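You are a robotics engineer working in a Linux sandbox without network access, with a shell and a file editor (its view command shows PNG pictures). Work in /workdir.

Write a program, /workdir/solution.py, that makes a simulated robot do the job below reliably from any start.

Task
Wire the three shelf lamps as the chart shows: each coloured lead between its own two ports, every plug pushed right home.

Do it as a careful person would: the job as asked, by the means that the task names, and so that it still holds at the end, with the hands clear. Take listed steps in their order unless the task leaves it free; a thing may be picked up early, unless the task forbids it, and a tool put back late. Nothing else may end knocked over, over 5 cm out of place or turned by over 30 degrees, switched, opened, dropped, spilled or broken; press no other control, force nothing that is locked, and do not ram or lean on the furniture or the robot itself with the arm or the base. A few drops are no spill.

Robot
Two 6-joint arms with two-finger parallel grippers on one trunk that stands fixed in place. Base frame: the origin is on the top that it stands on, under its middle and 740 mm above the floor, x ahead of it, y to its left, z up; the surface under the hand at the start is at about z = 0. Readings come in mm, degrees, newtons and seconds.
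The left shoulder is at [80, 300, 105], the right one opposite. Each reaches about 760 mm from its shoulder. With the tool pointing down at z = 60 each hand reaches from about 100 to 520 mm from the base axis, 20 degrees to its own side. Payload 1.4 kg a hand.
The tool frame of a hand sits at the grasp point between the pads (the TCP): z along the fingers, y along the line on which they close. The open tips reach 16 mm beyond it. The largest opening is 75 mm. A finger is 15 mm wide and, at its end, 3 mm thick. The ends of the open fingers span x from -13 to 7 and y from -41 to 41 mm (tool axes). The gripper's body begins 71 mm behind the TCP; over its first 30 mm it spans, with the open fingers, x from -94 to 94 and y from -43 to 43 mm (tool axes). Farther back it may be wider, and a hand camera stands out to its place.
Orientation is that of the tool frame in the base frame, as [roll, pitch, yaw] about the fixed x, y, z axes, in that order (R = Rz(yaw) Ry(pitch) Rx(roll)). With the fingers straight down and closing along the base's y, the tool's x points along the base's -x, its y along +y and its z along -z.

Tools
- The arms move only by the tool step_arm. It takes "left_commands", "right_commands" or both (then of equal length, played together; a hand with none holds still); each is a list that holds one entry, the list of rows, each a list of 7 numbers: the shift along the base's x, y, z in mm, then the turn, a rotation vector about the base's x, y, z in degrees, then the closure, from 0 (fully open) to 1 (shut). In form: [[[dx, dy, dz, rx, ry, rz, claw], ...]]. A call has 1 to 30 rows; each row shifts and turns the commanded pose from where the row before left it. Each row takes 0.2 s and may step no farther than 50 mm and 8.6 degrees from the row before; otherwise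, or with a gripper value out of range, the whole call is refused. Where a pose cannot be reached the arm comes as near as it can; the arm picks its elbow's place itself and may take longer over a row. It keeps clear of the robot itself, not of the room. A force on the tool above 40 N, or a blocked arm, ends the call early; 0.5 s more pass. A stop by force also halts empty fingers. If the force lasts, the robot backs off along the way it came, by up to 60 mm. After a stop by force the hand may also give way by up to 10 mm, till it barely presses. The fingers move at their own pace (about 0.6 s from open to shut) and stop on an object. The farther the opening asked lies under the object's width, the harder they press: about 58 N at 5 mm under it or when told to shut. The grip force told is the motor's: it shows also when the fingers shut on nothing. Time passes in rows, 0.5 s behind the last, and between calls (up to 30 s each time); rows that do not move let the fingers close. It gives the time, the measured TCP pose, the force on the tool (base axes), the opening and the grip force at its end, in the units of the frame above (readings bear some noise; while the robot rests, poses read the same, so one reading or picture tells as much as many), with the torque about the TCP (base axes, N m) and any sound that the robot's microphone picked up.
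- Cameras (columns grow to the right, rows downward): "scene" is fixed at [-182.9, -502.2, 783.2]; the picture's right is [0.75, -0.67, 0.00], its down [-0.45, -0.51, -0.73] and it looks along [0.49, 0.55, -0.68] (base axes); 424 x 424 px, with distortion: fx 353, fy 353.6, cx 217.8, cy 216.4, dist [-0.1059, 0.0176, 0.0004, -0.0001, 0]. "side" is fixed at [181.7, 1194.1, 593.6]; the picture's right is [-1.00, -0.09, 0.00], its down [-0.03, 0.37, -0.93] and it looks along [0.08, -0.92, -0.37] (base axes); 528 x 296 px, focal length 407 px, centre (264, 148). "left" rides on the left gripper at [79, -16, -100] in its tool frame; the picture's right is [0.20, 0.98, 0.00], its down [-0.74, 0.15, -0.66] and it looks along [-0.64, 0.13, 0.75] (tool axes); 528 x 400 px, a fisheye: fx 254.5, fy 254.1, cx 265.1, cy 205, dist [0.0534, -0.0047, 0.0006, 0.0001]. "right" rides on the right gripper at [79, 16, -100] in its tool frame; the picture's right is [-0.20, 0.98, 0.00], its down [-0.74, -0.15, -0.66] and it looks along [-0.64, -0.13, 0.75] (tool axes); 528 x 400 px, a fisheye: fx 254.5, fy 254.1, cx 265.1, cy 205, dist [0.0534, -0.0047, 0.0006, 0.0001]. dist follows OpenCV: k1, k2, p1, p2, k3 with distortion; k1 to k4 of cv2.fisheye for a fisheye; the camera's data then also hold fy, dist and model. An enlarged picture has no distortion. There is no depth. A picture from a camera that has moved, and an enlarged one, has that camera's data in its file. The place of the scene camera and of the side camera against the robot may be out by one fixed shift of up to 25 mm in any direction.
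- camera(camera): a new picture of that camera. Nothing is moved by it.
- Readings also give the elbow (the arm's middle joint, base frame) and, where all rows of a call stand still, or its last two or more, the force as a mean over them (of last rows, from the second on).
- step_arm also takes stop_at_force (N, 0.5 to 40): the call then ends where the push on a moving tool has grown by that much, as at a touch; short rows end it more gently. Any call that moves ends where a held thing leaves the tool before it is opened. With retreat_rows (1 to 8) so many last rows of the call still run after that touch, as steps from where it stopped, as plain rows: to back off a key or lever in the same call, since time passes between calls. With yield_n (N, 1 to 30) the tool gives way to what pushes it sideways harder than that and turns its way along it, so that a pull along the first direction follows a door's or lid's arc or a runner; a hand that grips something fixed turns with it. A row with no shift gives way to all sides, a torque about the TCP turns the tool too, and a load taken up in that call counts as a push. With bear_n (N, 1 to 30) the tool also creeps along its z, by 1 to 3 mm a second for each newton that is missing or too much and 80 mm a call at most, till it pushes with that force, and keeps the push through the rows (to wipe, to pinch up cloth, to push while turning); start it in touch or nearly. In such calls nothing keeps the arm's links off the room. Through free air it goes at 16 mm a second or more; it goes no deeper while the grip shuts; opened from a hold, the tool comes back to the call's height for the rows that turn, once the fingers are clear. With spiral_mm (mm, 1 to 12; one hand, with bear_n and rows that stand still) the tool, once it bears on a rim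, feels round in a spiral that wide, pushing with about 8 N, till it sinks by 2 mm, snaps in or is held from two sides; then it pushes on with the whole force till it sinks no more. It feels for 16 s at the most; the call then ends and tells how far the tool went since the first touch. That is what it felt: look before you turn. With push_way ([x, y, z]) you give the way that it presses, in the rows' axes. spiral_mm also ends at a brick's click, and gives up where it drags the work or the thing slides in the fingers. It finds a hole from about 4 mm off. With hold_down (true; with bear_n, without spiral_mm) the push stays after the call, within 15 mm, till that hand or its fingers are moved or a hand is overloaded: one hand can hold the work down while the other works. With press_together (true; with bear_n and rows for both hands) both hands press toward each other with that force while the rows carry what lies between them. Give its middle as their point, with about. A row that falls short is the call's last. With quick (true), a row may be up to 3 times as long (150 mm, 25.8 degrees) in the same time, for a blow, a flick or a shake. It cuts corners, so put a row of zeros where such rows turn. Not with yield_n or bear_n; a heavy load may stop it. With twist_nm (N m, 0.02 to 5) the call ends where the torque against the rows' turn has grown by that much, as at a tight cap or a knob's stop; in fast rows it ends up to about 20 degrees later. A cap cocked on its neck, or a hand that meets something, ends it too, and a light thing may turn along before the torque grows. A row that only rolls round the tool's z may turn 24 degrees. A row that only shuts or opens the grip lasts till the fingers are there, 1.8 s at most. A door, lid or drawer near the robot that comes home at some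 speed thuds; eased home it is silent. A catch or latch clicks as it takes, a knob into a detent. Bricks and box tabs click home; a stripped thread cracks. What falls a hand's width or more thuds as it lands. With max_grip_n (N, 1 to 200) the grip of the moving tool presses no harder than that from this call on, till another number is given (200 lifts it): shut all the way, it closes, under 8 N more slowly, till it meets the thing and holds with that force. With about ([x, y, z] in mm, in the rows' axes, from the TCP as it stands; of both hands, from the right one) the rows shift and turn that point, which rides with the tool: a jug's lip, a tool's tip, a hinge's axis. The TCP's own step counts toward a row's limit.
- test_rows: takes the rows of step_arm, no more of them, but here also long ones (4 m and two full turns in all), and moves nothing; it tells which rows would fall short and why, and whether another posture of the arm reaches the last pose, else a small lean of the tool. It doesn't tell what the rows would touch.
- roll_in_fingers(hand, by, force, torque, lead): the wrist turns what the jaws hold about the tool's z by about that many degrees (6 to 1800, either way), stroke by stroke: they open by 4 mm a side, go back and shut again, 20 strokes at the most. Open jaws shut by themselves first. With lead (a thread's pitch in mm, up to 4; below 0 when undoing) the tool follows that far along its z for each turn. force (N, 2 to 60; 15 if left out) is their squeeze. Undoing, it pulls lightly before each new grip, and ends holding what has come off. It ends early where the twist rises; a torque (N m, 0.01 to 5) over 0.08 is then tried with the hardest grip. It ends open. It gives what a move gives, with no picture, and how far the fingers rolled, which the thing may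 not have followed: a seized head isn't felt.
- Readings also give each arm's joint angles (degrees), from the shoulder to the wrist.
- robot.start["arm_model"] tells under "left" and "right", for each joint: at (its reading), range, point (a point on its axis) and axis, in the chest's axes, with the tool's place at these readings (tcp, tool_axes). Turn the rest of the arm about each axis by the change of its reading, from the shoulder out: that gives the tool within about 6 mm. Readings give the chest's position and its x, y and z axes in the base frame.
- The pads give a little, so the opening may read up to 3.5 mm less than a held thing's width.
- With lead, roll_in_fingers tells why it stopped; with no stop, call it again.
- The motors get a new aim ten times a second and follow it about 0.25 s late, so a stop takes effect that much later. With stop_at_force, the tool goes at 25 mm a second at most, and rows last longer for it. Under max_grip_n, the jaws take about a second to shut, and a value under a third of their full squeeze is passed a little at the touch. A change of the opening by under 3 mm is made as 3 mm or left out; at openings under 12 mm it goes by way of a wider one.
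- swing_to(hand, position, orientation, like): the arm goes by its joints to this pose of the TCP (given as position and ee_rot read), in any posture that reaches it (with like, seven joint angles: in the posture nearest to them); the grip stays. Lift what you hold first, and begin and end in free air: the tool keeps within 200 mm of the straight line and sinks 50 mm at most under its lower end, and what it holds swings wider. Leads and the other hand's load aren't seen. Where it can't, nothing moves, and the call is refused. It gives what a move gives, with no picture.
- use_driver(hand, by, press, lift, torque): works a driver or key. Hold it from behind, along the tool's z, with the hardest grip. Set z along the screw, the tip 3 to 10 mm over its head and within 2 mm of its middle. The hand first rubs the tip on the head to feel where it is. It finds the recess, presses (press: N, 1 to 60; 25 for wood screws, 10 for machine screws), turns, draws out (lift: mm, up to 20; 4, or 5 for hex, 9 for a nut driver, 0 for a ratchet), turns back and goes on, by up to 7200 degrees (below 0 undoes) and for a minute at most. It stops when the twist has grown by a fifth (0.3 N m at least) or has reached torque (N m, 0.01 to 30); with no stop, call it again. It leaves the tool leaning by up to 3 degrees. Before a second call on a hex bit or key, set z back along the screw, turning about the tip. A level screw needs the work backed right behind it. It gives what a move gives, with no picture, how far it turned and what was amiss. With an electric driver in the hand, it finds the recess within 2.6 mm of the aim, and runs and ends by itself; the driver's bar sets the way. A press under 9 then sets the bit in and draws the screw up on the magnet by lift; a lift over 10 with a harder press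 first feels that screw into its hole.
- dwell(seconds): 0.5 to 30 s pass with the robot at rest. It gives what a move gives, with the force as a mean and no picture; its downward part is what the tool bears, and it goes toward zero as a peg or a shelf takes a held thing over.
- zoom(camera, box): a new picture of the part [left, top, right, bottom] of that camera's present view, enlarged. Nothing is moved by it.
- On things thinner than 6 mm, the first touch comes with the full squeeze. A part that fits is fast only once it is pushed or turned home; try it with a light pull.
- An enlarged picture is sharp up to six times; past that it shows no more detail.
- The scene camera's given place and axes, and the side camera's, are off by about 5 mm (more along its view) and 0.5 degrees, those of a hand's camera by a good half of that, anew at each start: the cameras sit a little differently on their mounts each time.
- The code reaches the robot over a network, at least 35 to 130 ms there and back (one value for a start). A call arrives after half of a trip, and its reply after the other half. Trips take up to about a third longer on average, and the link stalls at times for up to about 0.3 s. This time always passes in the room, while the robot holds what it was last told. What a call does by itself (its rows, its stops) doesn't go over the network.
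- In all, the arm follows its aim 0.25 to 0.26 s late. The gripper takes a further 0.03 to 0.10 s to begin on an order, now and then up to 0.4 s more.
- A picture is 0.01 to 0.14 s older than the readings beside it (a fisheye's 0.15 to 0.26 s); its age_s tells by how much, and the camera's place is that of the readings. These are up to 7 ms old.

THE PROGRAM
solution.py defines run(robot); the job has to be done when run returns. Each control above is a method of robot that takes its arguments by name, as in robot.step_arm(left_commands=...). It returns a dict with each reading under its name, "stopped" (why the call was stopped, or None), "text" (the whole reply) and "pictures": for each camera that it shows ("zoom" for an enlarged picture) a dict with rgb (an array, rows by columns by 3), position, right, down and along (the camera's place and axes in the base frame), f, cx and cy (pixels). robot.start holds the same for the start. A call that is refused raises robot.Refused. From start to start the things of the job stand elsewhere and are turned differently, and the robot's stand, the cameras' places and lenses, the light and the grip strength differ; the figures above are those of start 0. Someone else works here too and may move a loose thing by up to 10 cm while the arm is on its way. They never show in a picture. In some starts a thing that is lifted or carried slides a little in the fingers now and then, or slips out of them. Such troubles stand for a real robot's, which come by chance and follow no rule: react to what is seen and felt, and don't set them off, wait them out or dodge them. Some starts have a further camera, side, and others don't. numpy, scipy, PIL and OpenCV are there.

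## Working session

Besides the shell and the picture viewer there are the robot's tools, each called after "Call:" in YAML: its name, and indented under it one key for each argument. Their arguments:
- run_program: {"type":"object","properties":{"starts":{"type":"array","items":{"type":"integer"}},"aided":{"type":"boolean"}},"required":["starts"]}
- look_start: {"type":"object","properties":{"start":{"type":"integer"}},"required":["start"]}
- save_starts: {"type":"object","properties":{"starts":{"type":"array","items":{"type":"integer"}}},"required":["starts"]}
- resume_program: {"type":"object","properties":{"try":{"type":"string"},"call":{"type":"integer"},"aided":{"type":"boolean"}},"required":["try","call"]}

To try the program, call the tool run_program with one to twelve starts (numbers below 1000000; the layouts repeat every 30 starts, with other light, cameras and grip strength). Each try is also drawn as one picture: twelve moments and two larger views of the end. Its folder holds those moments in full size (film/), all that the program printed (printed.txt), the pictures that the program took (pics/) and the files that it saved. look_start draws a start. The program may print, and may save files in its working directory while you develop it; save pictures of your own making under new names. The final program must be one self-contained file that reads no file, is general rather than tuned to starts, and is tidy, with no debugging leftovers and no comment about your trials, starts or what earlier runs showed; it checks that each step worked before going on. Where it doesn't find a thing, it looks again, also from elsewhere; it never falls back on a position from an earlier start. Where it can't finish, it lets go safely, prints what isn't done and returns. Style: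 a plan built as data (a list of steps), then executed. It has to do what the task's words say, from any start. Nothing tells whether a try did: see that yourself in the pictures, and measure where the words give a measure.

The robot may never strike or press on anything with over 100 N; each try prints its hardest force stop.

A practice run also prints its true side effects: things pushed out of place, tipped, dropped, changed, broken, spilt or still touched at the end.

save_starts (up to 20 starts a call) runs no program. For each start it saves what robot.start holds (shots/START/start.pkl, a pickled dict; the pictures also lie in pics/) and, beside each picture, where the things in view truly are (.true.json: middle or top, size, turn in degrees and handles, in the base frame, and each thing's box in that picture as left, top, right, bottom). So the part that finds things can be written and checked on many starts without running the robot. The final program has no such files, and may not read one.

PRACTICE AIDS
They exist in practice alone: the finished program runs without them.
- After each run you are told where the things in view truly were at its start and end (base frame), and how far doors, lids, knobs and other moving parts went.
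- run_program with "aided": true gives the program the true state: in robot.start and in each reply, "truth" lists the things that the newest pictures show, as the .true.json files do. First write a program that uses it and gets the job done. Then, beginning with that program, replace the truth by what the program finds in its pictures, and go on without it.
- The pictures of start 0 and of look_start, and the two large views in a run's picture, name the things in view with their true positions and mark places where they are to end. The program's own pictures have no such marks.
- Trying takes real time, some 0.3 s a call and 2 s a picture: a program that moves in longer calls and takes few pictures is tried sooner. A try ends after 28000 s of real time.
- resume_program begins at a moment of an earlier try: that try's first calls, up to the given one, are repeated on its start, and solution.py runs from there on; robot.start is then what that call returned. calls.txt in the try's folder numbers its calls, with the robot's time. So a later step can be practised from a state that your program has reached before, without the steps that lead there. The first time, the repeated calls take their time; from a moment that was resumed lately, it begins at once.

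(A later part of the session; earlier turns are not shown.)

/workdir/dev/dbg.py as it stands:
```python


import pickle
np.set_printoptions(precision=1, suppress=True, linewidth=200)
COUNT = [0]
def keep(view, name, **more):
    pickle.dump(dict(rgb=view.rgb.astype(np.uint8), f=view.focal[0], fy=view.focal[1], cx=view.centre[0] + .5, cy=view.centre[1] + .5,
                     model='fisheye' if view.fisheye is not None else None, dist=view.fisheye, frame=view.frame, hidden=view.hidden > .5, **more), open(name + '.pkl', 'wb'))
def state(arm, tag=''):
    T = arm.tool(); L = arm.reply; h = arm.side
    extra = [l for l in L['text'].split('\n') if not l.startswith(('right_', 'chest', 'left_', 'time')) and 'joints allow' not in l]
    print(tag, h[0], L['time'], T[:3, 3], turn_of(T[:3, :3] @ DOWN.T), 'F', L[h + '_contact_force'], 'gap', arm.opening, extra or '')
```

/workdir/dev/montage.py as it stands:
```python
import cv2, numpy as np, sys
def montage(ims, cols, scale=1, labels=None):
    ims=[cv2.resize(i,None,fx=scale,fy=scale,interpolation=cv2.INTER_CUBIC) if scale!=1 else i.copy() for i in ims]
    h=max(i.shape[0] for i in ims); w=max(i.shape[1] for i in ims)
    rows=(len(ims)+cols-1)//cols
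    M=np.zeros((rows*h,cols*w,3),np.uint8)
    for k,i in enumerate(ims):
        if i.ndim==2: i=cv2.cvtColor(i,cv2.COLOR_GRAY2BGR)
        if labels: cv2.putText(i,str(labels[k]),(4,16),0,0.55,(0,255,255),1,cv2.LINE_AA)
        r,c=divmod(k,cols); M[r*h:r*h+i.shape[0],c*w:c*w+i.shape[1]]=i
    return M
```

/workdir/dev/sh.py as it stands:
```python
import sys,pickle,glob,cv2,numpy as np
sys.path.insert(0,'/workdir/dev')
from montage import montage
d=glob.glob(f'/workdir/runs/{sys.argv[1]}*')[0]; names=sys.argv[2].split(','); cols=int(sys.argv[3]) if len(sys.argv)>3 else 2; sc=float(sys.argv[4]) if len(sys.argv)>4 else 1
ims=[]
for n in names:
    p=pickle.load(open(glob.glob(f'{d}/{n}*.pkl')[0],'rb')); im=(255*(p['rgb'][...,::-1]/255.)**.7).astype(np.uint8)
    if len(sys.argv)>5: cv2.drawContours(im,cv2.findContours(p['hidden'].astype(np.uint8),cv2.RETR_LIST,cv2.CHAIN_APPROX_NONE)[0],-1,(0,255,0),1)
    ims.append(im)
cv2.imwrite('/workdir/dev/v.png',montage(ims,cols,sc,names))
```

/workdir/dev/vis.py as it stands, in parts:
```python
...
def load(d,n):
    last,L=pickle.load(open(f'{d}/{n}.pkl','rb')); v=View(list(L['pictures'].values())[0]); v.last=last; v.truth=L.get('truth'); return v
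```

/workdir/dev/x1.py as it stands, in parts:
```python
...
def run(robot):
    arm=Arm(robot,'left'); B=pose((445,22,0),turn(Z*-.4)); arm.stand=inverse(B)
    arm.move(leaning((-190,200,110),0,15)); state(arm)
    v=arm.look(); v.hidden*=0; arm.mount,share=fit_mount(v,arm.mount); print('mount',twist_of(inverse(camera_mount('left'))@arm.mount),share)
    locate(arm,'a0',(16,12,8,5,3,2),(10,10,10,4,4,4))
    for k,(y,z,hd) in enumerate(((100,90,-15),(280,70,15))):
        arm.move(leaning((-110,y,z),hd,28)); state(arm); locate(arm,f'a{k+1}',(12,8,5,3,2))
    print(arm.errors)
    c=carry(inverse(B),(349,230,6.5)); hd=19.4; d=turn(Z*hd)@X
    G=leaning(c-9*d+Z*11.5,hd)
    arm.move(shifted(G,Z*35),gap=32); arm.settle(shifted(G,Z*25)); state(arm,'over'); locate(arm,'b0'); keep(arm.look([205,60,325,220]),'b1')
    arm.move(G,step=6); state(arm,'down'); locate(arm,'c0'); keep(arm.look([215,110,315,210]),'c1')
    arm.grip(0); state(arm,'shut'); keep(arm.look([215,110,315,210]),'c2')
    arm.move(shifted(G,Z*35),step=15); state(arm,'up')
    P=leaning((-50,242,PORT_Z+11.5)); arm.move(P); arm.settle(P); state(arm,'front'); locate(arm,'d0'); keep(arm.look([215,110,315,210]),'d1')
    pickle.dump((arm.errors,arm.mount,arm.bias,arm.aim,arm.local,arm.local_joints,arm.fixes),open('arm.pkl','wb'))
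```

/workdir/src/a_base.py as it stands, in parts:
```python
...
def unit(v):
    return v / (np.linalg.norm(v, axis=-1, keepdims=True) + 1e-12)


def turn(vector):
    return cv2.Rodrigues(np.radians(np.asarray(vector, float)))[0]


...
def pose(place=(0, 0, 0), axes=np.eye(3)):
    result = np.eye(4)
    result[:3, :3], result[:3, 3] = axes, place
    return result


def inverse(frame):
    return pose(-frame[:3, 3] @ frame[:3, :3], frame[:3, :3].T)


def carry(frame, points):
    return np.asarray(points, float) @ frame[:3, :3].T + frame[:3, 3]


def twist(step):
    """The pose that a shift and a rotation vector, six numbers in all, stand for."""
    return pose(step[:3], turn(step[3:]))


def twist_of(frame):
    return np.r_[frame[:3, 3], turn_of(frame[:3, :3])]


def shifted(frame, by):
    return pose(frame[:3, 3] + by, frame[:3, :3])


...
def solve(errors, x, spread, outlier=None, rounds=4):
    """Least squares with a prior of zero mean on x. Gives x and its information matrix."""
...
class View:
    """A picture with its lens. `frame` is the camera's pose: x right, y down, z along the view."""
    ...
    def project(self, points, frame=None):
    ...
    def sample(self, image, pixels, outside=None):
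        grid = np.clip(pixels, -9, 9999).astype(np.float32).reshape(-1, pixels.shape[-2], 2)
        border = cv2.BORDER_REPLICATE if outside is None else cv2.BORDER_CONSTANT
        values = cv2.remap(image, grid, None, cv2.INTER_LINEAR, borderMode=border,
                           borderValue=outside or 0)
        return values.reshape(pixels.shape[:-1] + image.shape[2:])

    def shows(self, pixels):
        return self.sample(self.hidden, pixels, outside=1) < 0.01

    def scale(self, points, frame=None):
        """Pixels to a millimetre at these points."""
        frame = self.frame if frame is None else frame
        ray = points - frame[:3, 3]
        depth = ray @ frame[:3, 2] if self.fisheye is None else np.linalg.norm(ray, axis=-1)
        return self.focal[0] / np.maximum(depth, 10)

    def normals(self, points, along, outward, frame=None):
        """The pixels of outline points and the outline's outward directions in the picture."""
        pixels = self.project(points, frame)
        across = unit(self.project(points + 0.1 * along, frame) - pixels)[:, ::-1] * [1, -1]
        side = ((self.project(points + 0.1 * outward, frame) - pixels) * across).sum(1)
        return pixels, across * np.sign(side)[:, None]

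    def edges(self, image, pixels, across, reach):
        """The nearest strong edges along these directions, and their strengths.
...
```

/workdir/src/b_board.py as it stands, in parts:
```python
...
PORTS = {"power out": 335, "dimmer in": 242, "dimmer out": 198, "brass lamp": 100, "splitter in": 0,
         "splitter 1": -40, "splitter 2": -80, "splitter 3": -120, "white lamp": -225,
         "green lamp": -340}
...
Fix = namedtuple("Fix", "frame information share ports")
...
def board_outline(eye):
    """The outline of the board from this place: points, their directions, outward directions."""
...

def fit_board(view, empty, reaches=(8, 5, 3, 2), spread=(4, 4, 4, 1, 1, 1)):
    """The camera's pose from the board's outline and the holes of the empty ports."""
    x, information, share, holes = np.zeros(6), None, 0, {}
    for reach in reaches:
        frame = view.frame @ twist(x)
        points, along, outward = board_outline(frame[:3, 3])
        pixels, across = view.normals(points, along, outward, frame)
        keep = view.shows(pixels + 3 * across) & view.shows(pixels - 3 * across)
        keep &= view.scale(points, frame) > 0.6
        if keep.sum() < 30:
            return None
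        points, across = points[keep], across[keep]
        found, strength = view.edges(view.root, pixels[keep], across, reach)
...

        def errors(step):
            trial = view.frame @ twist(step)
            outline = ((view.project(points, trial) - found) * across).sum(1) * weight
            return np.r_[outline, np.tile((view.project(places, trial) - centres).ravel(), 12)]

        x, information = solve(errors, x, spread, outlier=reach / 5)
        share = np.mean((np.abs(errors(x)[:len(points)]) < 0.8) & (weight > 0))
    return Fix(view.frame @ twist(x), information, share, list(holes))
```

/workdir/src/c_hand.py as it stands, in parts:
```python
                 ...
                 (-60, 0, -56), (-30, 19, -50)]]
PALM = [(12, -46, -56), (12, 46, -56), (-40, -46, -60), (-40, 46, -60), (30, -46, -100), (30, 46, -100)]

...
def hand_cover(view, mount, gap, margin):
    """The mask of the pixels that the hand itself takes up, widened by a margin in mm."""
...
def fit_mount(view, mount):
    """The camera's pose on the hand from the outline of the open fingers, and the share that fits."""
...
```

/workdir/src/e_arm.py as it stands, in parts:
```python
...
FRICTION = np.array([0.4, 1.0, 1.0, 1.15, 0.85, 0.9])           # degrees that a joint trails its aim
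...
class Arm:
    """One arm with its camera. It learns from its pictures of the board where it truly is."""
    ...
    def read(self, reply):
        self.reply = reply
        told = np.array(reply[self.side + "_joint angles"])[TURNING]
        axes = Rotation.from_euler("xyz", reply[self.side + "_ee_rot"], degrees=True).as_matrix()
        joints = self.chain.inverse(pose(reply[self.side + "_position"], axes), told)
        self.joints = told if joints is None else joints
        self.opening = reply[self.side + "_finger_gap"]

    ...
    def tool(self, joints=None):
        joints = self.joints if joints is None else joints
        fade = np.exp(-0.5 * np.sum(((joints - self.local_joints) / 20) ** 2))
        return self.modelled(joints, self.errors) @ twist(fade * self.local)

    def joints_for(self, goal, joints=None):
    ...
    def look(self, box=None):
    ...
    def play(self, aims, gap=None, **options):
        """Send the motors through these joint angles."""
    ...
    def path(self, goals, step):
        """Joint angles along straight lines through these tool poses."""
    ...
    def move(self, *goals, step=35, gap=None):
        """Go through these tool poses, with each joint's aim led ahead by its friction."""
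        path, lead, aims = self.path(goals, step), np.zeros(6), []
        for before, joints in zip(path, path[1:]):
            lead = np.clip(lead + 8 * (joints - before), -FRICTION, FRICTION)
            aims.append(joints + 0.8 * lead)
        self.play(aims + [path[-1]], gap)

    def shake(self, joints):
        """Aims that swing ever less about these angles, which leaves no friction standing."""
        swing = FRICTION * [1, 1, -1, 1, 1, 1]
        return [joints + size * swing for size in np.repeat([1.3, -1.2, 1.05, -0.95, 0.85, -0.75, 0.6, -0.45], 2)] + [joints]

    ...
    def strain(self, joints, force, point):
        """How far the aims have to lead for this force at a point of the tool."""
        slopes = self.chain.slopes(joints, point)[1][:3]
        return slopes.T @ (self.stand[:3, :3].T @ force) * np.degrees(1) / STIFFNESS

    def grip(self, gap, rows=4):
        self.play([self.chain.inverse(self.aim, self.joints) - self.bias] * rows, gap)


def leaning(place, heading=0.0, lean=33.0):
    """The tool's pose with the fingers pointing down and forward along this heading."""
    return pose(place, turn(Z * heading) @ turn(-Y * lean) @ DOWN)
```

View /workdir/dev/v.png

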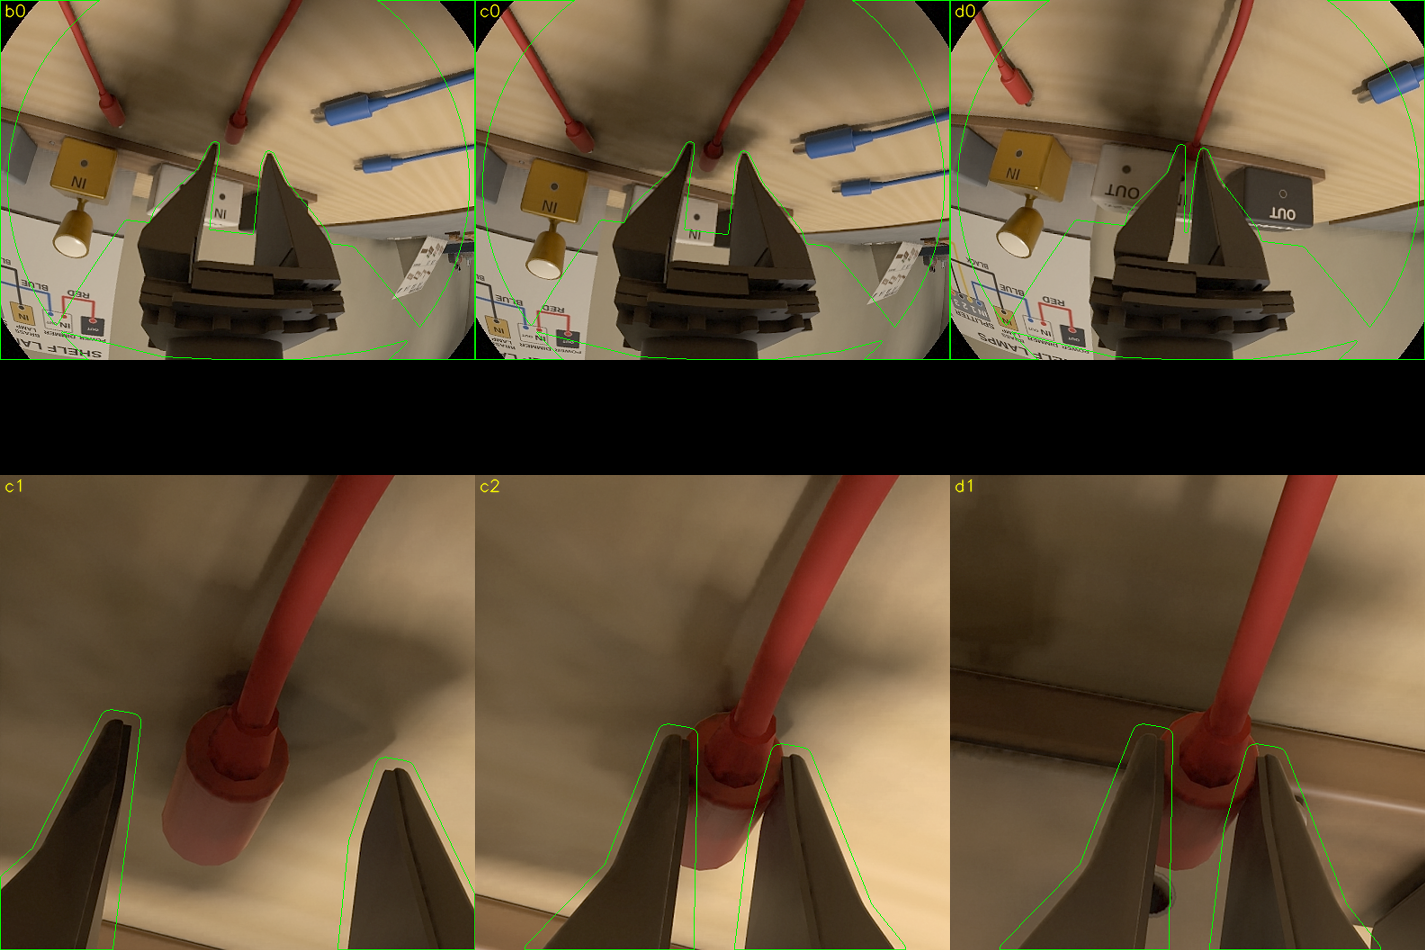

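```bash
cd /workdir; python3 - <<'E'
s=open('src/c_hand.py').read()
s=s.replace("PALM = [(12, -46, -56), (12, 46, -56), (-40, -46, -60), (-40, 46, -60), (30, -46, -100), (30, 46, -100)]","PALM = [(8, -44, -56), (8, 44, -56), (-20, -44, -64), (-20, 44, -64), (14, -44, -84), (14, 44, -84)]")
open('src/c_hand.py','w').write(s)
s=open('dev/x1.py').read()
s=s.replace("    arm.grip(0);","    keep(arm.look([340,110,450,200]),'c3'); arm.grip(0);")
s=s.replace("PORT_Z+11.5","PORT_Z+13.5")
s+='''    rt=Arm(robot,'right'); rt.stand=arm.stand
    rt.move(leaning((-150,-150,130),30,20),leaning((-70,110,60),75,30)); state(rt); keep(rt.look(),'e0'); box=[225,140,325,240]; keep(rt.look(box),'e1')
    tip=np.array([-20,0,27.])
    P=shifted(P,X*14); arm.move(P,step=2.5); state(arm,'near'); keep(rt.look(box),'e2')
    P=shifted(P,X*10); q=arm.joints_for(P); lead=FRICTION*np.clip((q-arm.joints)*3,-1,1)*.8; q0=arm.joints
    arm.play([q0+(q-q0)*t+lead for t in np.linspace(0,1,6)]); state(arm,'touch'); keep(rt.look(box),'e3')
    for F in (3,6,9,12,15,18,21):
        arm.play([q+arm.strain(q,X*f,tip) for f in (F-2,F-1,F,F)]); state(arm,f'F{F}')
        if F in(6,12,21): keep(rt.look(box),f'f{F}')
    keep(arm.look([215,110,315,210]),'g0')
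    q=arm.joints
    arm.play([q+arm.strain(q,X*f,tip) for f in np.linspace(21,0,8)]); state(arm,'eased')
    arm.play([q+arm.strain(q,X*f,tip) for f in (-1,-2,-3,-3)]); state(arm,'pull')
    arm.play(arm.shake(q)[-6:]); arm.grip(28); state(arm,'open'); keep(arm.look([215,110,315,210]),'g1'); keep(rt.look(box),'g2')
    arm.move(shifted(arm.tool(),[-8,0,40])); keep(arm.look([215,80,315,180]),'g3'); keep(rt.look(box),'g4')
'''
open('dev/x1.py','w').write(s)
E
cat src/a_base.py src/b_board.py src/c_hand.py src/e_arm.py dev/dbg.py dev/x1.py > solution.py
```

```text
(no output)
```

Call:
run_program:
  starts: [0]

```text
start 0: the program crashed; ended at 55 s after 41 calls; force stops 0; side effects: sl red lead a is still touched; picture: runs/014_start0/film.png
truly, at the start (base frame, mm): red lead middle [256.0, 151.0, 3.0]; red barrel plug middle [349.0, 230.0, 7.0], turned -71.0 degrees; red barrel plug middle [378.0, 145.0, 7.0], turned -71.0 degrees; blue lead middle [191.0, 348.0, 3.0]; blue barrel plug middle [313.0, 355.0, 7.0], turned -109.0 degrees; blue barrel plug middle [284.0, 269.0, 7.0], turned -109.0 degrees; yellow lead middle [240.0, -303.0, 3.0]; yellow barrel plug middle [362.0, -291.0, 7.0], turned -106.0 degrees; yellow barrel plug middle [337.0, -378.0, 7.0], turned -106.0 degrees; black lead middle [187.0, 9.0, 4.0]; black barrel plug middle [309.0, -5.0, 7.0], turned -116.0 degrees; black barrel plug middle [267.0, -83.0, 7.0], turned -118.0 degrees; orange lead middle [273.0, -13.0, 3.0]; orange barrel plug middle [389.0, 28.0, 7.0], turned -93.0 degrees; orange barrel plug middle [385.0, -62.0, 7.0], turned -93.0 degrees; wiring chart middle [633.0, -34.0, 178.0], turned -92.0 degrees
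truly, at the end (base frame, mm): red lead middle [294.0, 217.0, 11.0]; red barrel plug middle [427.0, 267.0, 35.0], turned -90.0 degrees; red barrel plug middle [382.0, 143.0, 7.0], turned -93.0 degrees; blue lead middle [191.0, 348.0, 3.0]; blue barrel plug middle [313.0, 355.0, 7.0], turned -109.0 degrees; blue barrel plug middle [284.0, 269.0, 7.0], turned -109.0 degrees; yellow lead middle [240.0, -303.0, 3.0]; yellow barrel plug middle [362.0, -291.0, 7.0], turned -106.0 degrees; yellow barrel plug middle [337.0, -378.0, 7.0], turned -106.0 degrees; black lead middle [187.0, 9.0, 4.0]; black barrel plug middle [309.0, -5.0, 7.0], turned -116.0 degrees; black barrel plug middle [267.0, -83.0, 7.0], turned -118.0 degrees; orange lead middle [273.0, -13.0, 3.0]; orange barrel plug middle [389.0, 28.0, 7.0], turned -93.0 degrees; orange barrel plug middle [385.0, -62.0, 7.0], turned -93.0 degrees; wiring chart middle [633.0, -34.0, 178.0], turned -92.0 degrees
0.4 -14.1  -0.7] F [1.8, -0.1, 1.0] gap 75.0 
mount [-1.8  1.9 -5.  -0.2  0.1  0.2] 0.775
a0 fix [-5.8 -2.7  1.2 -1.5 -0.4 -2. ] 0.75 0
 l 3.8 [-118.5  104.9   85.5] [ -3.8 -26.1 -14. ] F [-1.6, 1.7, -0.3] gap 75.0 
a1 fix [ 4.5 -0.6 -0.5  0.5 -0.6  0.1] 0.85 2
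 l 5.9 [-114.5  280.1   66.4] [  4.1 -26.7  15.4] F [3.0, -1.2, -0.1] gap 75.0 
a2 fix [-2.2  1.5  0.4  0.  -0.2 -0.3] 0.85 3
[ 2.3  0.3  0.  -0.1 -0.3  0.8 -1.1 -1.2  0.6  1.1 -1.  -0.2  0.4  0.1 -0.1  0.1 -0.3 -0. ]
over l 15.7 [-106.6  203.5   43.1] [  5.5 -32.8  18.9] F [0.7, -0.4, -0.1] gap 31.8 
b0 fix [ 0.8  0.5 -0.1  0.2 -0.3  0.1] 0.85 2
down l 17.9 [-105.8  203.    21. ] [  5.5 -32.5  18.7] F [0.6, 0.1, 1.6] gap 31.8 
c0 fix [ 0.9  0.1  0.1 -0.  -0.1 -0. ] 0.88 2
shut l 20.1 [-106.2  203.1   21. ] [  5.5 -32.7  18.6] F [-0.1, 0.2, 1.8] gap 11.2 
up l 21.7 [-105.3  203.1   49.1] [  5.4 -32.9  18.7] F [0.4, 0.0, -3.3] gap 11.2 
front l 35.2 [-48.3 242.3  46.3] [ -0. -33.  -0.] F [0.1, 0.6, -1.8] gap 11.2 
d0 fix [ 0.1  0.6  0.2 -0.1 -0.1 -0. ] 0.77 3
 r 39.5 [-64.4 108.1  65.7] [ 18.9 -26.9  71.9] F [-6.4, -8.3, -2.8] gap 75.0 
near l 41.7 [-38.8 240.9  49.1] [ -0.1 -33.1  -0.2] F [-2.9, 0.7, -1.3] gap 11.2 
touch l 43.7 [-36.7 242.7  47.1] [  0.1 -31.4   0. ] F [-10.3, -0.9, 0.3] gap 11.2 
F3 l 45.3 [-35.8 242.6  47.4] [  0.2 -31.5   0.1] F [-9.3, -0.2, -1.2] gap 11.2 
F6 l 46.7 [-34.5 242.9  47.9] [  0.2 -31.8   0.1] F [-9.5, 0.7, -1.5] gap 11.2 
F9 l 48.3 [-33.3 242.5  48.2] [  0.3 -32.1   0.1] F [-10.7, 1.0, -0.4] gap 11.2 
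F12 l 49.7 [-31.3 243.2  48.9] [  0.3 -32.6   0.2] F [-14.6, 1.4, -1.2] gap 11.2 
F15 l 51.3 [-29.9 243.3  49.4] [  0.3 -32.8   0.2] F [-18.5, 1.0, -3.2] gap 11.2 
F18 l 52.8 [-25.1 243.5  51.4] [  0.3 -34.    0.3] F [-22.4, -1.3, -3.4] gap 11.2 ['heard: snap']
Traceback (most recent call last):
  File "solution.py", line 556, in run
    arm.play([q+arm.strain(q,X*f,tip) for f in (F-2,F-1,F,F)]); state(arm,f'F{F}')
    ~~~~~~~~^^^^^^^^^^^^^^^^^^^^^^^^^^^^^^^^^^^^^^^^^^^^^^^^^^
  File "solution.py", line 464, in play
    raise Trouble("the %s arm was stopped: %s" % (self.side, self.reply["stopped"] or "out of reach"))
<run_path>.Trouble: the left arm was stopped: stopped in row 4 (left hand): the arm was blocked; the commanded pose is now the measured one
```

```bash
cd /workdir; python3 dev/sh.py 014 c3,e0,e2,e3,f6,f12 3 .9
```

```text
(no output)
```

View /workdir/dev/v.png

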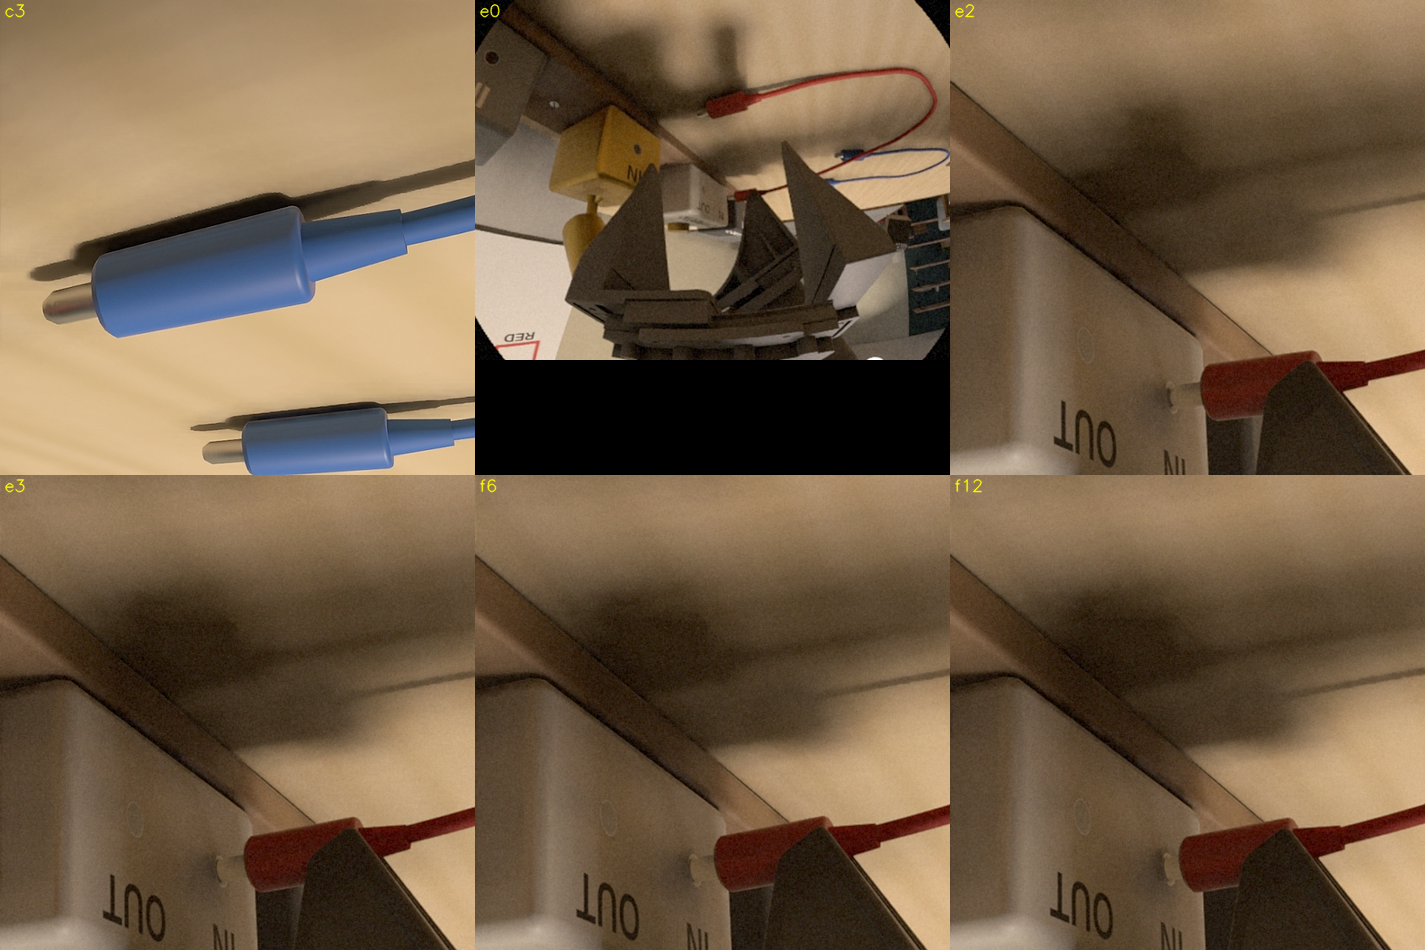

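```bash
cd /workdir; cat >> src/b_board.py <<'E'


def search_board(view):
    """The camera's pose when the board may stand anywhere along the table."""
    blurred = cv2.GaussianBlur(view.root, (0, 0), 1.5)
    gx, gy = (cv2.Sobel(blurred, cv2.CV_32F, *order) / 8 for order in ((1, 0), (0, 1)))
    tensor = np.dstack([(gx * gx - gy * gy).sum(2), 2 * (gx * gy).sum(2)])
    tensor /= np.linalg.norm(tensor, axis=2, keepdims=True) + 0.15 ** 2
    tensor[view.hidden > 0] = 0
    guesses = []
    for y in np.arange(-260, 261, 5):
        points, along, outward = board_outline(view.frame[:3, 3] + Y * y)
        near = view.scale(points - Y * y) > 0.6
        points, along, outward = points[near], along[near], outward[near]
        steps = np.arange(-60, 61, 3)
        for yaw in np.arange(-10, 11, 2) if near.sum() > 30 else ():
            frame = pose(view.frame[:3, 3] + Y * y, turn(Z * yaw) @ view.frame[:3, :3])
            _, across = view.normals(points, along, outward, frame)
            doubled = np.stack([across[:, 0] ** 2 - across[:, 1] ** 2, 2 * across.prod(1)], 1)
            seen = view.sample(tensor, view.project(points - steps[:, None, None] * X, frame), outside=0)
            scores = (seen * doubled).sum((1, 2))
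            guesses.append((scores.max(), shifted(frame, X * steps[scores.argmax()])))
    frames = []
    for _, frame in sorted(guesses, key=lambda guess: -guess[0]):
        if len(frames) < 10 and all(np.abs(twist_of(inverse(other) @ frame) / [15, 15, 15, 4, 4, 4]).max() > 1
                                    for other in frames):
            frames.append(frame)
    fixes = [fit_board(view, frame, PORTS, (12, 8, 6, 4, 3, 2), (10, 10, 10, 3, 3, 3)) for frame in frames]
    return max(filter(None, fixes), key=lambda fix: fix.share + 0.1 * len(fix.ports), default=None)
E
python3 - <<'E'
s=open('/workdir/src/b_board.py').read()
s=s.replace("def fit_board(view, empty,","def fit_board(view, guess, empty,").replace("frame = view.frame @ twist(x)","frame = guess @ twist(x)").replace("trial = view.frame @ twist(step)","trial = guess @ twist(step)").replace("Fix(view.frame @ twist(x)","Fix(guess @ twist(x)")
open('/workdir/src/b_board.py','w').write(s)
E
cat > dev/mk.sh <<'E'
cd /workdir; cat src/[a-z]_*.py > dev/S.py
E
sh dev/mk.sh; cat > dev/t1.py <<'E'
import sys,pickle,time; sys.path.insert(0,'dev')
from S import *
np.set_printoptions(precision=1,suppress=True,linewidth=200)
out={}
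for s in range(30):
    st=pickle.load(open(f'shots/{s}/start.pkl','rb')); line=f'{s:2d}'
    class R: start=st
    for h in('left','right'):
        a=Arm(R,h); a.stand=pose((-450,0,0)); v=View(st['pictures'][h]); m,sh=fit_mount(v,a.mount); v.frame=a.tool()@m
        v.hidden=np.maximum(v.hidden,hand_cover(v,m,75,2)); f=search_board(v)
        B=inverse(a.stand)@v.frame@inverse(f.frame); out[s,h]=f.frame,m
        line+=f' | {sh:.2f} {f.share:.2f} {len(f.ports)} {twist_of(B)}'
    print(line)
pickle.dump(out,open('dev/frames.pkl','wb'))
E
time python3 dev/t1.py
```

```text
 0 | 0.70 0.94 3 [432.2  28.5  -9.2   1.5   1.5  -0.8] | 0.80 0.80 1 [462.7  21.7   0.8   0.3  -0.8  -4.1]
 1 | 0.68 0.87 2 [431.  -76.5   1.   -0.7  -1.4  -1.7] | 0.40 0.78 4 [457.8 -78.6  -2.9  -1.   -3.4  -1.2]
 2 | 0.78 0.79 2 [448.8 127.8  -1.1   0.1  -0.3   3.1] | 0.71 0.82 1 [430.  121.2  -2.7  -1.4  -2.6   1.3]
 3 | 0.66 0.96 3 [430.1  28.1  -9.1   1.4   1.6  -1.2] | 0.71 0.79 1 [439.8  26.2   4.6   1.2   1.5  -0.8]
 4 | 0.68 0.93 3 [419.4  27.4  -9.4   1.6  -1.3  -4.7] | 0.82 0.76 1 [448.8  27.7   9.6   1.4  -3.7  -0.5]
 5 | 0.75 0.92 2 [464.8  25.2   8.8  -1.9  -0.4   5.4] | 0.53 0.74 1 [439.8  22.4  -5.4  -1.    0.2  -0.5]
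 6 | 0.75 0.77 2 [445.7 135.1 -12.3   3.9  -1.6   1.2] | 0.80 0.87 0 [453.6 122.2  -0.2  -0.1   0.7  -2. ]
 7 | 0.64 0.93 2 [445.1  30.7 -11.1   2.1  -0.2   1.1] | 0.81 0.73 1 [423.5  16.3 -21.2  -3.5   0.1   2.6]
 8 | 0.70 0.91 2 [462.8 -71.8  -2.9   0.   -2.1   2.9] | 0.53 0.67 5 [438.9 -76.5  -2.1  -0.2  -0.1   0. ]
 9 | 0.68 0.86 2 [461.  -71.7  -4.4   0.1  -0.8   3.2] | 0.39 0.68 4 [436.5 -73.3   1.4   0.8  -1.    1. ]
10 | 0.94 0.87 2 [442.1 -22.9  -5.4   0.5  -0.1   0.5] | 0.64 0.68 2 [453.  -31.1  -9.1  -1.4  -0.5  -2.7]
11 | 0.69 0.87 2 [454.  -72.5  -3.8   0.2  -2.4   1.5] | 0.49 0.68 4 [438.1 -73.2   3.3   1.1  -1.3   0.6]
12 | 0.94 0.89 2 [436.  -24.3  -3.8   0.8  -3.1  -1.8] | 0.60 0.72 3 [431.1 -28.6  -8.7  -1.3   2.1   0.8]
13 | 0.95 0.93 2 [433.1 -23.   -6.8   0.9  -0.2  -1.2] | 0.53 0.82 2 [439.3 -26.2  -2.9  -0.3  -0.2   0. ]
14 | 0.68 0.90 3 [449.6 -72.2  -7.6   0.5   1.    1.8] | 0.41 0.74 4 [463.8 -76.6   9.4   0.   -7.8  -1.1]
15 | 0.94 0.90 2 [446.6 -22.8  -4.2   0.8  -3.3   0. ] | 0.59 0.73 2 [446.3 -26.3  -1.3   0.1  -0.2  -1.5]
16 | 0.66 0.92 3 [407.2  24.4  -4.3   0.4   0.7  -6.6] | 0.70 0.73 1 [437.2  20.6 -11.   -2.   -3.    1.3]
17 | 0.36 0.88 3 [452.9  68.8  21.6  -2.6  -3.6   3. ] | 0.91 0.81 1 [442.1  75.1   1.9   0.6  -0.1  -0.5]
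18 | 0.71 0.92 3 [444.5  26.4  -2.5   0.3  -0.3   0.9] | 0.68 0.74 1 [402.   19.5 -17.   -2.7   0.7   6. ]
19 | 0.72 0.92 2 [453.7  27.3   1.1   0.1  -3.4   1.6] | 0.74 0.82 1 [437.4  24.4  -0.   -0.1  -1.7   0.8]
20 | 0.40 0.89 3 [436.9  70.1  13.7  -0.9   2.4   0.7] | 0.90 0.82 1 [470.5  69.7  -1.4  -0.   -0.4  -4.8]
21 | 0.42 0.90 3 [447.5  73.   14.5   0.5  -3.7   1.3] | 0.91 0.80 1 [413.8  76.4  -1.2   0.3   2.4   3. ]
22 | 0.33 0.85 3 [449.8  74.8  12.9   0.4  -1.3   2.4] | 0.91 0.77 1 [441.3  69.5 -10.5  -1.2   1.   -0.8]
23 | 0.68 0.94 3 [420.2  23.7  -3.   -0.1   3.1  -2.8] | 0.81 0.85 1 [458.8  23.3   2.   -0.   -3.2  -2.4]
24 | 0.68 0.90 2 [442.1 -73.2  -6.3   0.3   0.    0.4] | 0.51 0.75 4 [440.6 -75.2   0.3   0.4   0.2  -0.8]
25 | 0.71 0.94 3 [437.4  23.9   0.1  -0.3  -1.3  -1. ] | 0.81 0.72 1 [424.2  17.3 -18.8  -2.8   2.9   1.2]
26 | 0.70 0.95 2 [447.1  26.8  -1.    0.4  -3.    0.2] | 0.78 0.67 1 [448.8  24.1   0.6   0.1  -2.7  -0.9]
27 | 0.71 0.90 3 [453.2  24.2   6.3  -1.5  -1.6   2.4] | 0.70 0.78 1 [449.   23.5  -1.1  -0.1  -0.1  -1.9]
28 | 0.38 0.84 3 [440.3  77.3   0.4   2.1  -2.8  -1. ] | 0.91 0.83 1 [421.1  72.1  -8.7  -1.1   0.1   2.8]
29 | 0.66 0.94 3 [427.   18.7  10.2  -2.7   1.4  -2. ] | 0.72 0.82 1 [424.2  21.3 -10.7  -1.6   1.6   1.7]
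real	3m24.497s
user	3m24.096s
sys	0m0.405s
```

```bash
cd /workdir; cat > dev/t2.py <<'E'
import sys,pickle,time,json; sys.path.insert(0,'dev')
from S import *
np.set_printoptions(precision=2,suppress=True,linewidth=200)
FR=pickle.load(open('dev/frames.pkl','rb'))
BY=[25,-75,125,25,25,25,125,25,-75,-75,-25,-75,-25,-25,-75,-25,25,75,25,25,75,75,75,25,-75,25,25,25,75,25]
D={}
for s in range(30):
    st=pickle.load(open(f'shots/{s}/start.pkl','rb'))
    for h in('left','right'):
        v=View(st['pictures'][h],FR[s,h][0]); T=json.load(open(f'shots/{s}/pics/000_{h}.true.json'))['things']
        g=np.stack(np.meshgrid(np.arange(-200,-15,4.),np.arange(-500,500,4.),[0.]),-1).reshape(-1,3); px=v.project(g); tb=v.sample(v.rgb,px)[v.shows(px)]
        tb=tb[tb.sum(1)>np.median(tb.sum(1))]; tab=np.median(tb,0); D.setdefault('tab',[]).append(tab)
        lt=np.log(v.sample(v.rgb,px)[v.shows(px)]+3)-np.log(tab+3); dark=lt[(lt[:,1]<-.5)]
        if len(dark)>20: m=np.median(dark,0); D.setdefault('shadow',[]).append([m[0]-m[1],m[2]-m[1],m[1]])
        for t in T:
            if 'plug' not in t['name']: continue
            d=turn(Z*(t['yaw']+90))@X; c=np.array(t['centre'])-[440.5,BY[s],0.5]
            P=np.array([c+d*a+np.cross(Z,d)*b for a in(-4,0,4,8) for b in(-2.5,0,2.5)]); px=v.project(P)
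            if v.shows(px).all():
                m=np.median(np.log(v.sample(v.rgb,px)+3)-np.log(tab+3),0); D.setdefault(t['name'],[]).append([m[0]-m[1],m[2]-m[1],m[1]])
for k,a in D.items(): print(k,len(a),*np.percentile(a,[0,10,50,90,100],axis=0).T)
E
python3 dev/t2.py
```

```text
tab 60 [118.99 133.91 160.72 196.81 216.37] [ 91.   104.95 125.58 153.62 172.91] [ 59.94  69.96  82.69 103.54 117.35]
shadow 60 [-0.11  0.03  0.05  0.07  0.08] [-0.28 -0.23 -0.05 -0.01  0.08] [-1.24 -1.   -0.85 -0.71 -0.55]
red barrel plug 25 [0.66 0.74 0.96 1.05 1.09] [0.01 0.06 0.15 0.23 0.24] [-1.91 -1.82 -1.51 -0.95 -0.87]
blue barrel plug 41 [-0.65 -0.63 -0.58 -0.47 -0.44] [0.77 0.81 0.88 0.91 0.94] [-1.39 -1.29 -0.74 -0.62 -0.49]
yellow barrel plug 44 [0.03 0.05 0.07 0.1  0.15] [-1.6  -1.48 -1.17 -0.93 -0.67] [-1.07 -0.61 -0.03  0.05  0.1 ]
black barrel plug 21 [-0.17 -0.13 -0.09 -0.04 -0.01] [0.11 0.16 0.22 0.25 0.32] [-1.58 -1.54 -1.45 -1.23 -0.85]
orange barrel plug 16 [0.52 0.52 0.55 0.57 0.58] [-1.17 -1.1  -0.99 -0.7  -0.65] [-0.89 -0.73 -0.59 -0.51 -0.44]
```

```bash
cd /workdir; cat > src/d_plug.py <<'E'


# ---------------------------------------------------------------- the plugs
# A plug's frame lies in the middle of its body's front face, with x toward the tip.

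BODY, RADIUS, ROUND, BARREL, SLEEVE = 24.0, 6.5, 1.0, 9.5, 12.5
SLEEVE_RADII = (3.7, 2.8)


def plug_outline(eye):
    """The outline of body and sleeve from this place in the plug's frame, as in board_outline."""
    rows = []
    sideways = unit(np.cross(X, eye))
    toward = np.cross(sideways, X)
    for sign in (1, -1):
        for x, radius in [(x, RADIUS) for x in np.linspace(-2, 2 - BODY, 10)] + [
                (-BODY - share * SLEEVE, np.interp(share, (0, 1), SLEEVE_RADII)) for share in np.linspace(.2, .9, 5)]:
            tilt = min(radius / (eye @ toward), 0.99)
            outward = sign * sideways * np.sqrt(1 - tilt ** 2) + toward * tilt
            rows.append((X * x + radius * outward, X, outward))
        for angle in np.radians(np.arange(0, 360, 12)):
            radial = np.cos(angle) * sideways + np.sin(angle) * toward
            core = X * (sign * (BODY / 2 - ROUND) - BODY / 2) + radial * (RADIUS - ROUND)
            along = np.cross(X, radial)
            outward = unit(np.cross(along, core - eye))
            outward *= np.sign(outward @ (radial + sign * X))
            if min(outward @ radial, sign * outward[0]) >= 0:
                rows.append((core + ROUND * outward, along, outward))
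    points, along, outward = map(np.array, zip(*rows))
    beside = points + 0.8 * outward
    clear = ~(crosses(eye, beside, -BODY + 0.3, -0.3, RADIUS) | crosses(eye, beside, -BODY - SLEEVE, -BODY, 3.4)
              | crosses(eye, beside, -BODY - 30, -BODY - SLEEVE, 3) | crosses(eye, beside, 0, BARREL, 3))
    return points[clear], along[clear], outward[clear]


def crosses(eye, points, back, front, radius):
    """Whether the rays from the eye through these points meet a cylinder on the plug's axis."""
    rays = points - eye
    slope = rays[:, 1:] / np.where(np.abs(rays[:, :1]) < 1e-6, 1e-6, rays[:, :1])
    x = np.clip(eye[0] - slope @ eye[1:] / (slope ** 2).sum(1), back, front)
    return np.linalg.norm(eye[1:] + (x - eye[0])[:, None] * slope, axis=1) < radius


def tints(rgb):
    """Redness and blueness against green, and brightness, all as logarithms."""
    red, green, blue = np.moveaxis(np.log(rgb + 3), -1, 0)
    return np.stack([1.5 * (red - green), blue - green, green], -1)


def fit_plug(view, guess, colour, spread, reaches=(4, 2.5, 1.5, 1, 0.6)):
    """The plug's frame from its outline, and the share of the outline that fits."""
    x, share = np.zeros(6), 0
    image = tints(cv2.GaussianBlur(view.rgb, (0, 0), 0.5 + view.scale(guess[:3, 3]) / 8))
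    for reach in reaches:
        plug = guess @ twist(x)
        camera = inverse(plug) @ view.frame
        scale = view.scale(plug[:3, 3])
        inner = np.array([(along, *offset) for along in np.linspace(-5, 5 - BODY, 6) for offset in ((0, 0), (3, 0), (-3, 0))])
        inner = view.project(inner, camera)
        points, along, outward = plug_outline(camera[:3, 3])
        pixels, across = view.normals(points, along, outward, camera)
        keep = view.shows(pixels)
        if keep.sum() < 8 or view.shows(inner).sum() < 3:
            return plug, 0
        own = np.median(view.sample(image, inner)[view.shows(inner)], 0)
        unlike = np.linalg.norm((image - own) * [1, 1, 0.6 if colour == "black" else 0.1], axis=2).astype(np.float32)
        points, across = points[keep], across[keep]
        found, strength = view.edges(unlike, pixels[keep], across, max(1.5, reach * scale))
        noise = 0.15 * scale + 0.3
        weight = (strength > 0.02) / noise

        def errors(step):
            return ((view.project(points, inverse(guess @ twist(step)) @ view.frame) - found) * across).sum(1) * weight

        x, _ = solve(errors, x, spread, outlier=1 + reach)
        share = np.mean((np.abs(errors(x)) < 2) & (weight > 0))
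    return guess @ twist(x), share
E
sh dev/mk.sh; cat > dev/u.py <<'E'
import sys,pickle,glob; sys.path.insert(0,'/workdir/dev')
import S
from S import *
from montage import montage
np.set_printoptions(precision=2,suppress=True,linewidth=200)
def ld(run,n):
    p=pickle.load(open(glob.glob(f'/workdir/runs/{run}*/{n}.pkl')[0] if not n.endswith('.pkl') else n,'rb')); v=View(p,p['frame']); v.hidden=p['hidden'].astype(np.float32); v.p=p; return v
def bgr(v,g=.7): return np.ascontiguousarray((255*(v.rgb[...,::-1]/255.)**g).astype(np.uint8))
def dots(im,px,col=(0,255,0),r=1.,sc=1):
    for u in px: cv2.circle(im,tuple(np.clip((u+.5)*sc*16-8,-1e6,1e6).astype(int)),int(16*r),col,-1,cv2.LINE_AA,4)
    return im
def drawplug(im,v,plug,col=(0,255,0),sc=1,r=1.):
    cam=inverse(plug)@v.frame; return dots(im,v.project(plug_outline(cam[:3,3])[0],cam),col,r,sc)
def show(ims,cols=3,sc=1,names=None): cv2.imwrite('/workdir/dev/v.png',montage(ims,cols,sc,names))
def lying(x,y,hd): return pose((x,y,6.5),turn(Z*hd))
E
cat > dev/t3.py <<'E'
from u import *
ims=[]
def true(x,y,yaw): return lying(x-440.5,y-25,yaw+90)@pose((13.5,0,0))
for n,g,c in(('c3',true(284,269,-109),'blue'),('c1',true(349,230,-71),'red'),('b1',true(349,230,-71),'red')):
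    v=ld('014',n); P,sh=fit_plug(v,g,c,(5,5,1,.01,.5,8)); print(n,twist_of(inverse(g)@P),sh); ims.append(drawplug(bgr(v),v,P,r=1.5))
    if n=='c1': held=inverse(v.frame)@P
m=ld('014','c0').p['mount']
for n in('c2','d1'):
    v=ld('014',n); v.hidden=hand_cover(v,m,13,.3); g=v.frame@held; P,sh=fit_plug(v,g,'red',(5,2,3,.01,5,3)); print(n,twist_of(inverse(g)@P),sh,twist_of(P),carry(m@inverse(v.frame),P[:3,3])); ims.append(drawplug(bgr(v),v,P,r=1.5))
show(ims,3,.9)
E
cd dev; python3 t3.py
```

```text
c3 [-1.   -2.03  1.26  0.    0.25  0.18] 0.86
c1 [ 0.26  0.1   0.1  -0.   -0.91 -0.35] 0.9565217391304348
b1 [-0.77  0.04  0.22 -0.   -0.78 -0.31] 0.9772727272727273
c2 [ 5.24  4.59 -1.47 -0.   -3.4   1.22] 0.9130434782608695 [-75.06 215.26   5.19   0.7   -4.38  19.77] [-19.45   1.27  31.44]
d1 [ 1.25  3.72  0.   -0.   -2.11  0.81] 0.9565217391304348 [-18.48 242.74  32.56  -0.1   -3.22   0.15] [-16.83   0.44  28.08]
```

View /workdir/dev/v.png

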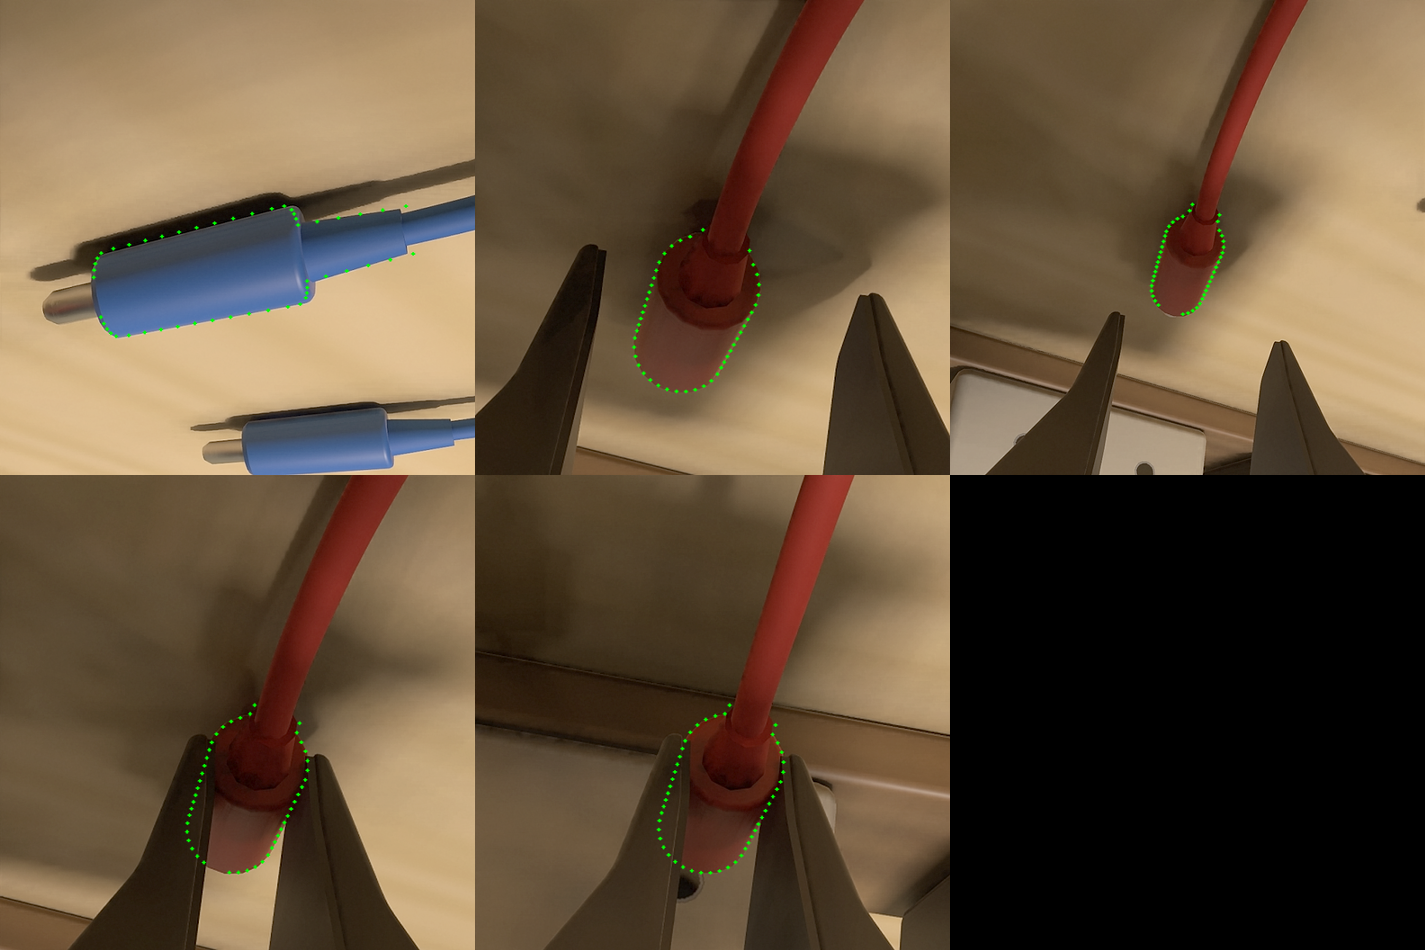

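```bash
cd /workdir/dev; cat > t4.py <<'E'
from u import *
def true(x,y,yaw): return lying(x-440.5,y-25,yaw+90)@pose((13.5,0,0))
v=ld('014','c3')
for B in(24,24.5,25,25.5,26,27):
    S.BODY=B
    o=[]
    for n,g,c in(('c3',true(284,269,-109),'blue'),('c3',true(313,355,-109),'blue'),('c1',true(349,230,-71),'red'),('b1',true(349,230,-71),'red')):
        w=ld('014',n); P,sh=fit_plug(w,g,c,(5,5,5,.01,3,8)); o.append((twist_of(inverse(g)@P)[[0,2,4]],round(sh,2)))
    print(B,*[f'{a}{b}' for a,b in o])
S.BODY=25.5
P,sh=fit_plug(v,true(284,269,-109),'blue',(5,5,5,.01,1,8)); cam=inverse(P)@v.frame; e=cam[:3,3]; sd=unit(np.cross(X,e)); print(e)
a,b=np.meshgrid(np.arange(-45,15,.05),np.arange(-9,9,.05)); im=v.sample(v.rgb,v.project(a[...,None]*X+b[...,None]*sd,cam))
im=np.ascontiguousarray((255*(im[...,::-1]/255)**.7).astype(np.uint8))
for x in range(-45,15): cv2.line(im,((x+45)*20,175),((x+45)*20,185 if x%5 else 200),(0,255,0))
for y in range(-9,9):
    for x in (-44,-36,-27,5): cv2.line(im,((x+45)*20,(y+9)*20),((x+45)*20+8,(y+9)*20),(0,0,255))
cv2.imwrite('v.png',im)
E
python3 t4.py
```

```text
24 [-1.03  1.23  0.74]0.88 [-1.97  2.23  1.68]0.78 [ 2.72 -0.54 -3.33]0.94 [ 1.53 -0.38 -4.36]0.96
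24.5 [-0.67  1.04 -0.46]0.9 [-1.43  1.79  1.01]0.76 [ 3.   -0.66 -2.59]0.94 [ 2.   -0.63 -3.48]0.96
25 [-0.37  0.91 -1.59]0.88 [-0.82  0.79  1.38]0.71 [ 3.28 -0.79 -1.9 ]0.96 [ 2.2  -0.78 -2.41]0.98
25.5 [-0.14  0.21  0.41]0.94 [-0.33  0.37  0.48]0.67 [ 3.67 -0.95 -1.32]0.96 [ 2.57 -0.99 -1.53]0.96
26 [ 0.43 -0.59  0.84]0.92 [ 1.34 -1.65  0.18]0.94 [ 3.69 -1.   -0.52]0.96 [ 3.09 -1.26 -0.86]1.0
27 [ 1.25 -2.34  4.47]0.88 [ 2.32 -2.53 -1.19]0.95 [ 4.23 -1.23  0.62]0.98 [ 3.6  -1.58  0.78]0.98
[ -31.66 -115.56   59.98]
```

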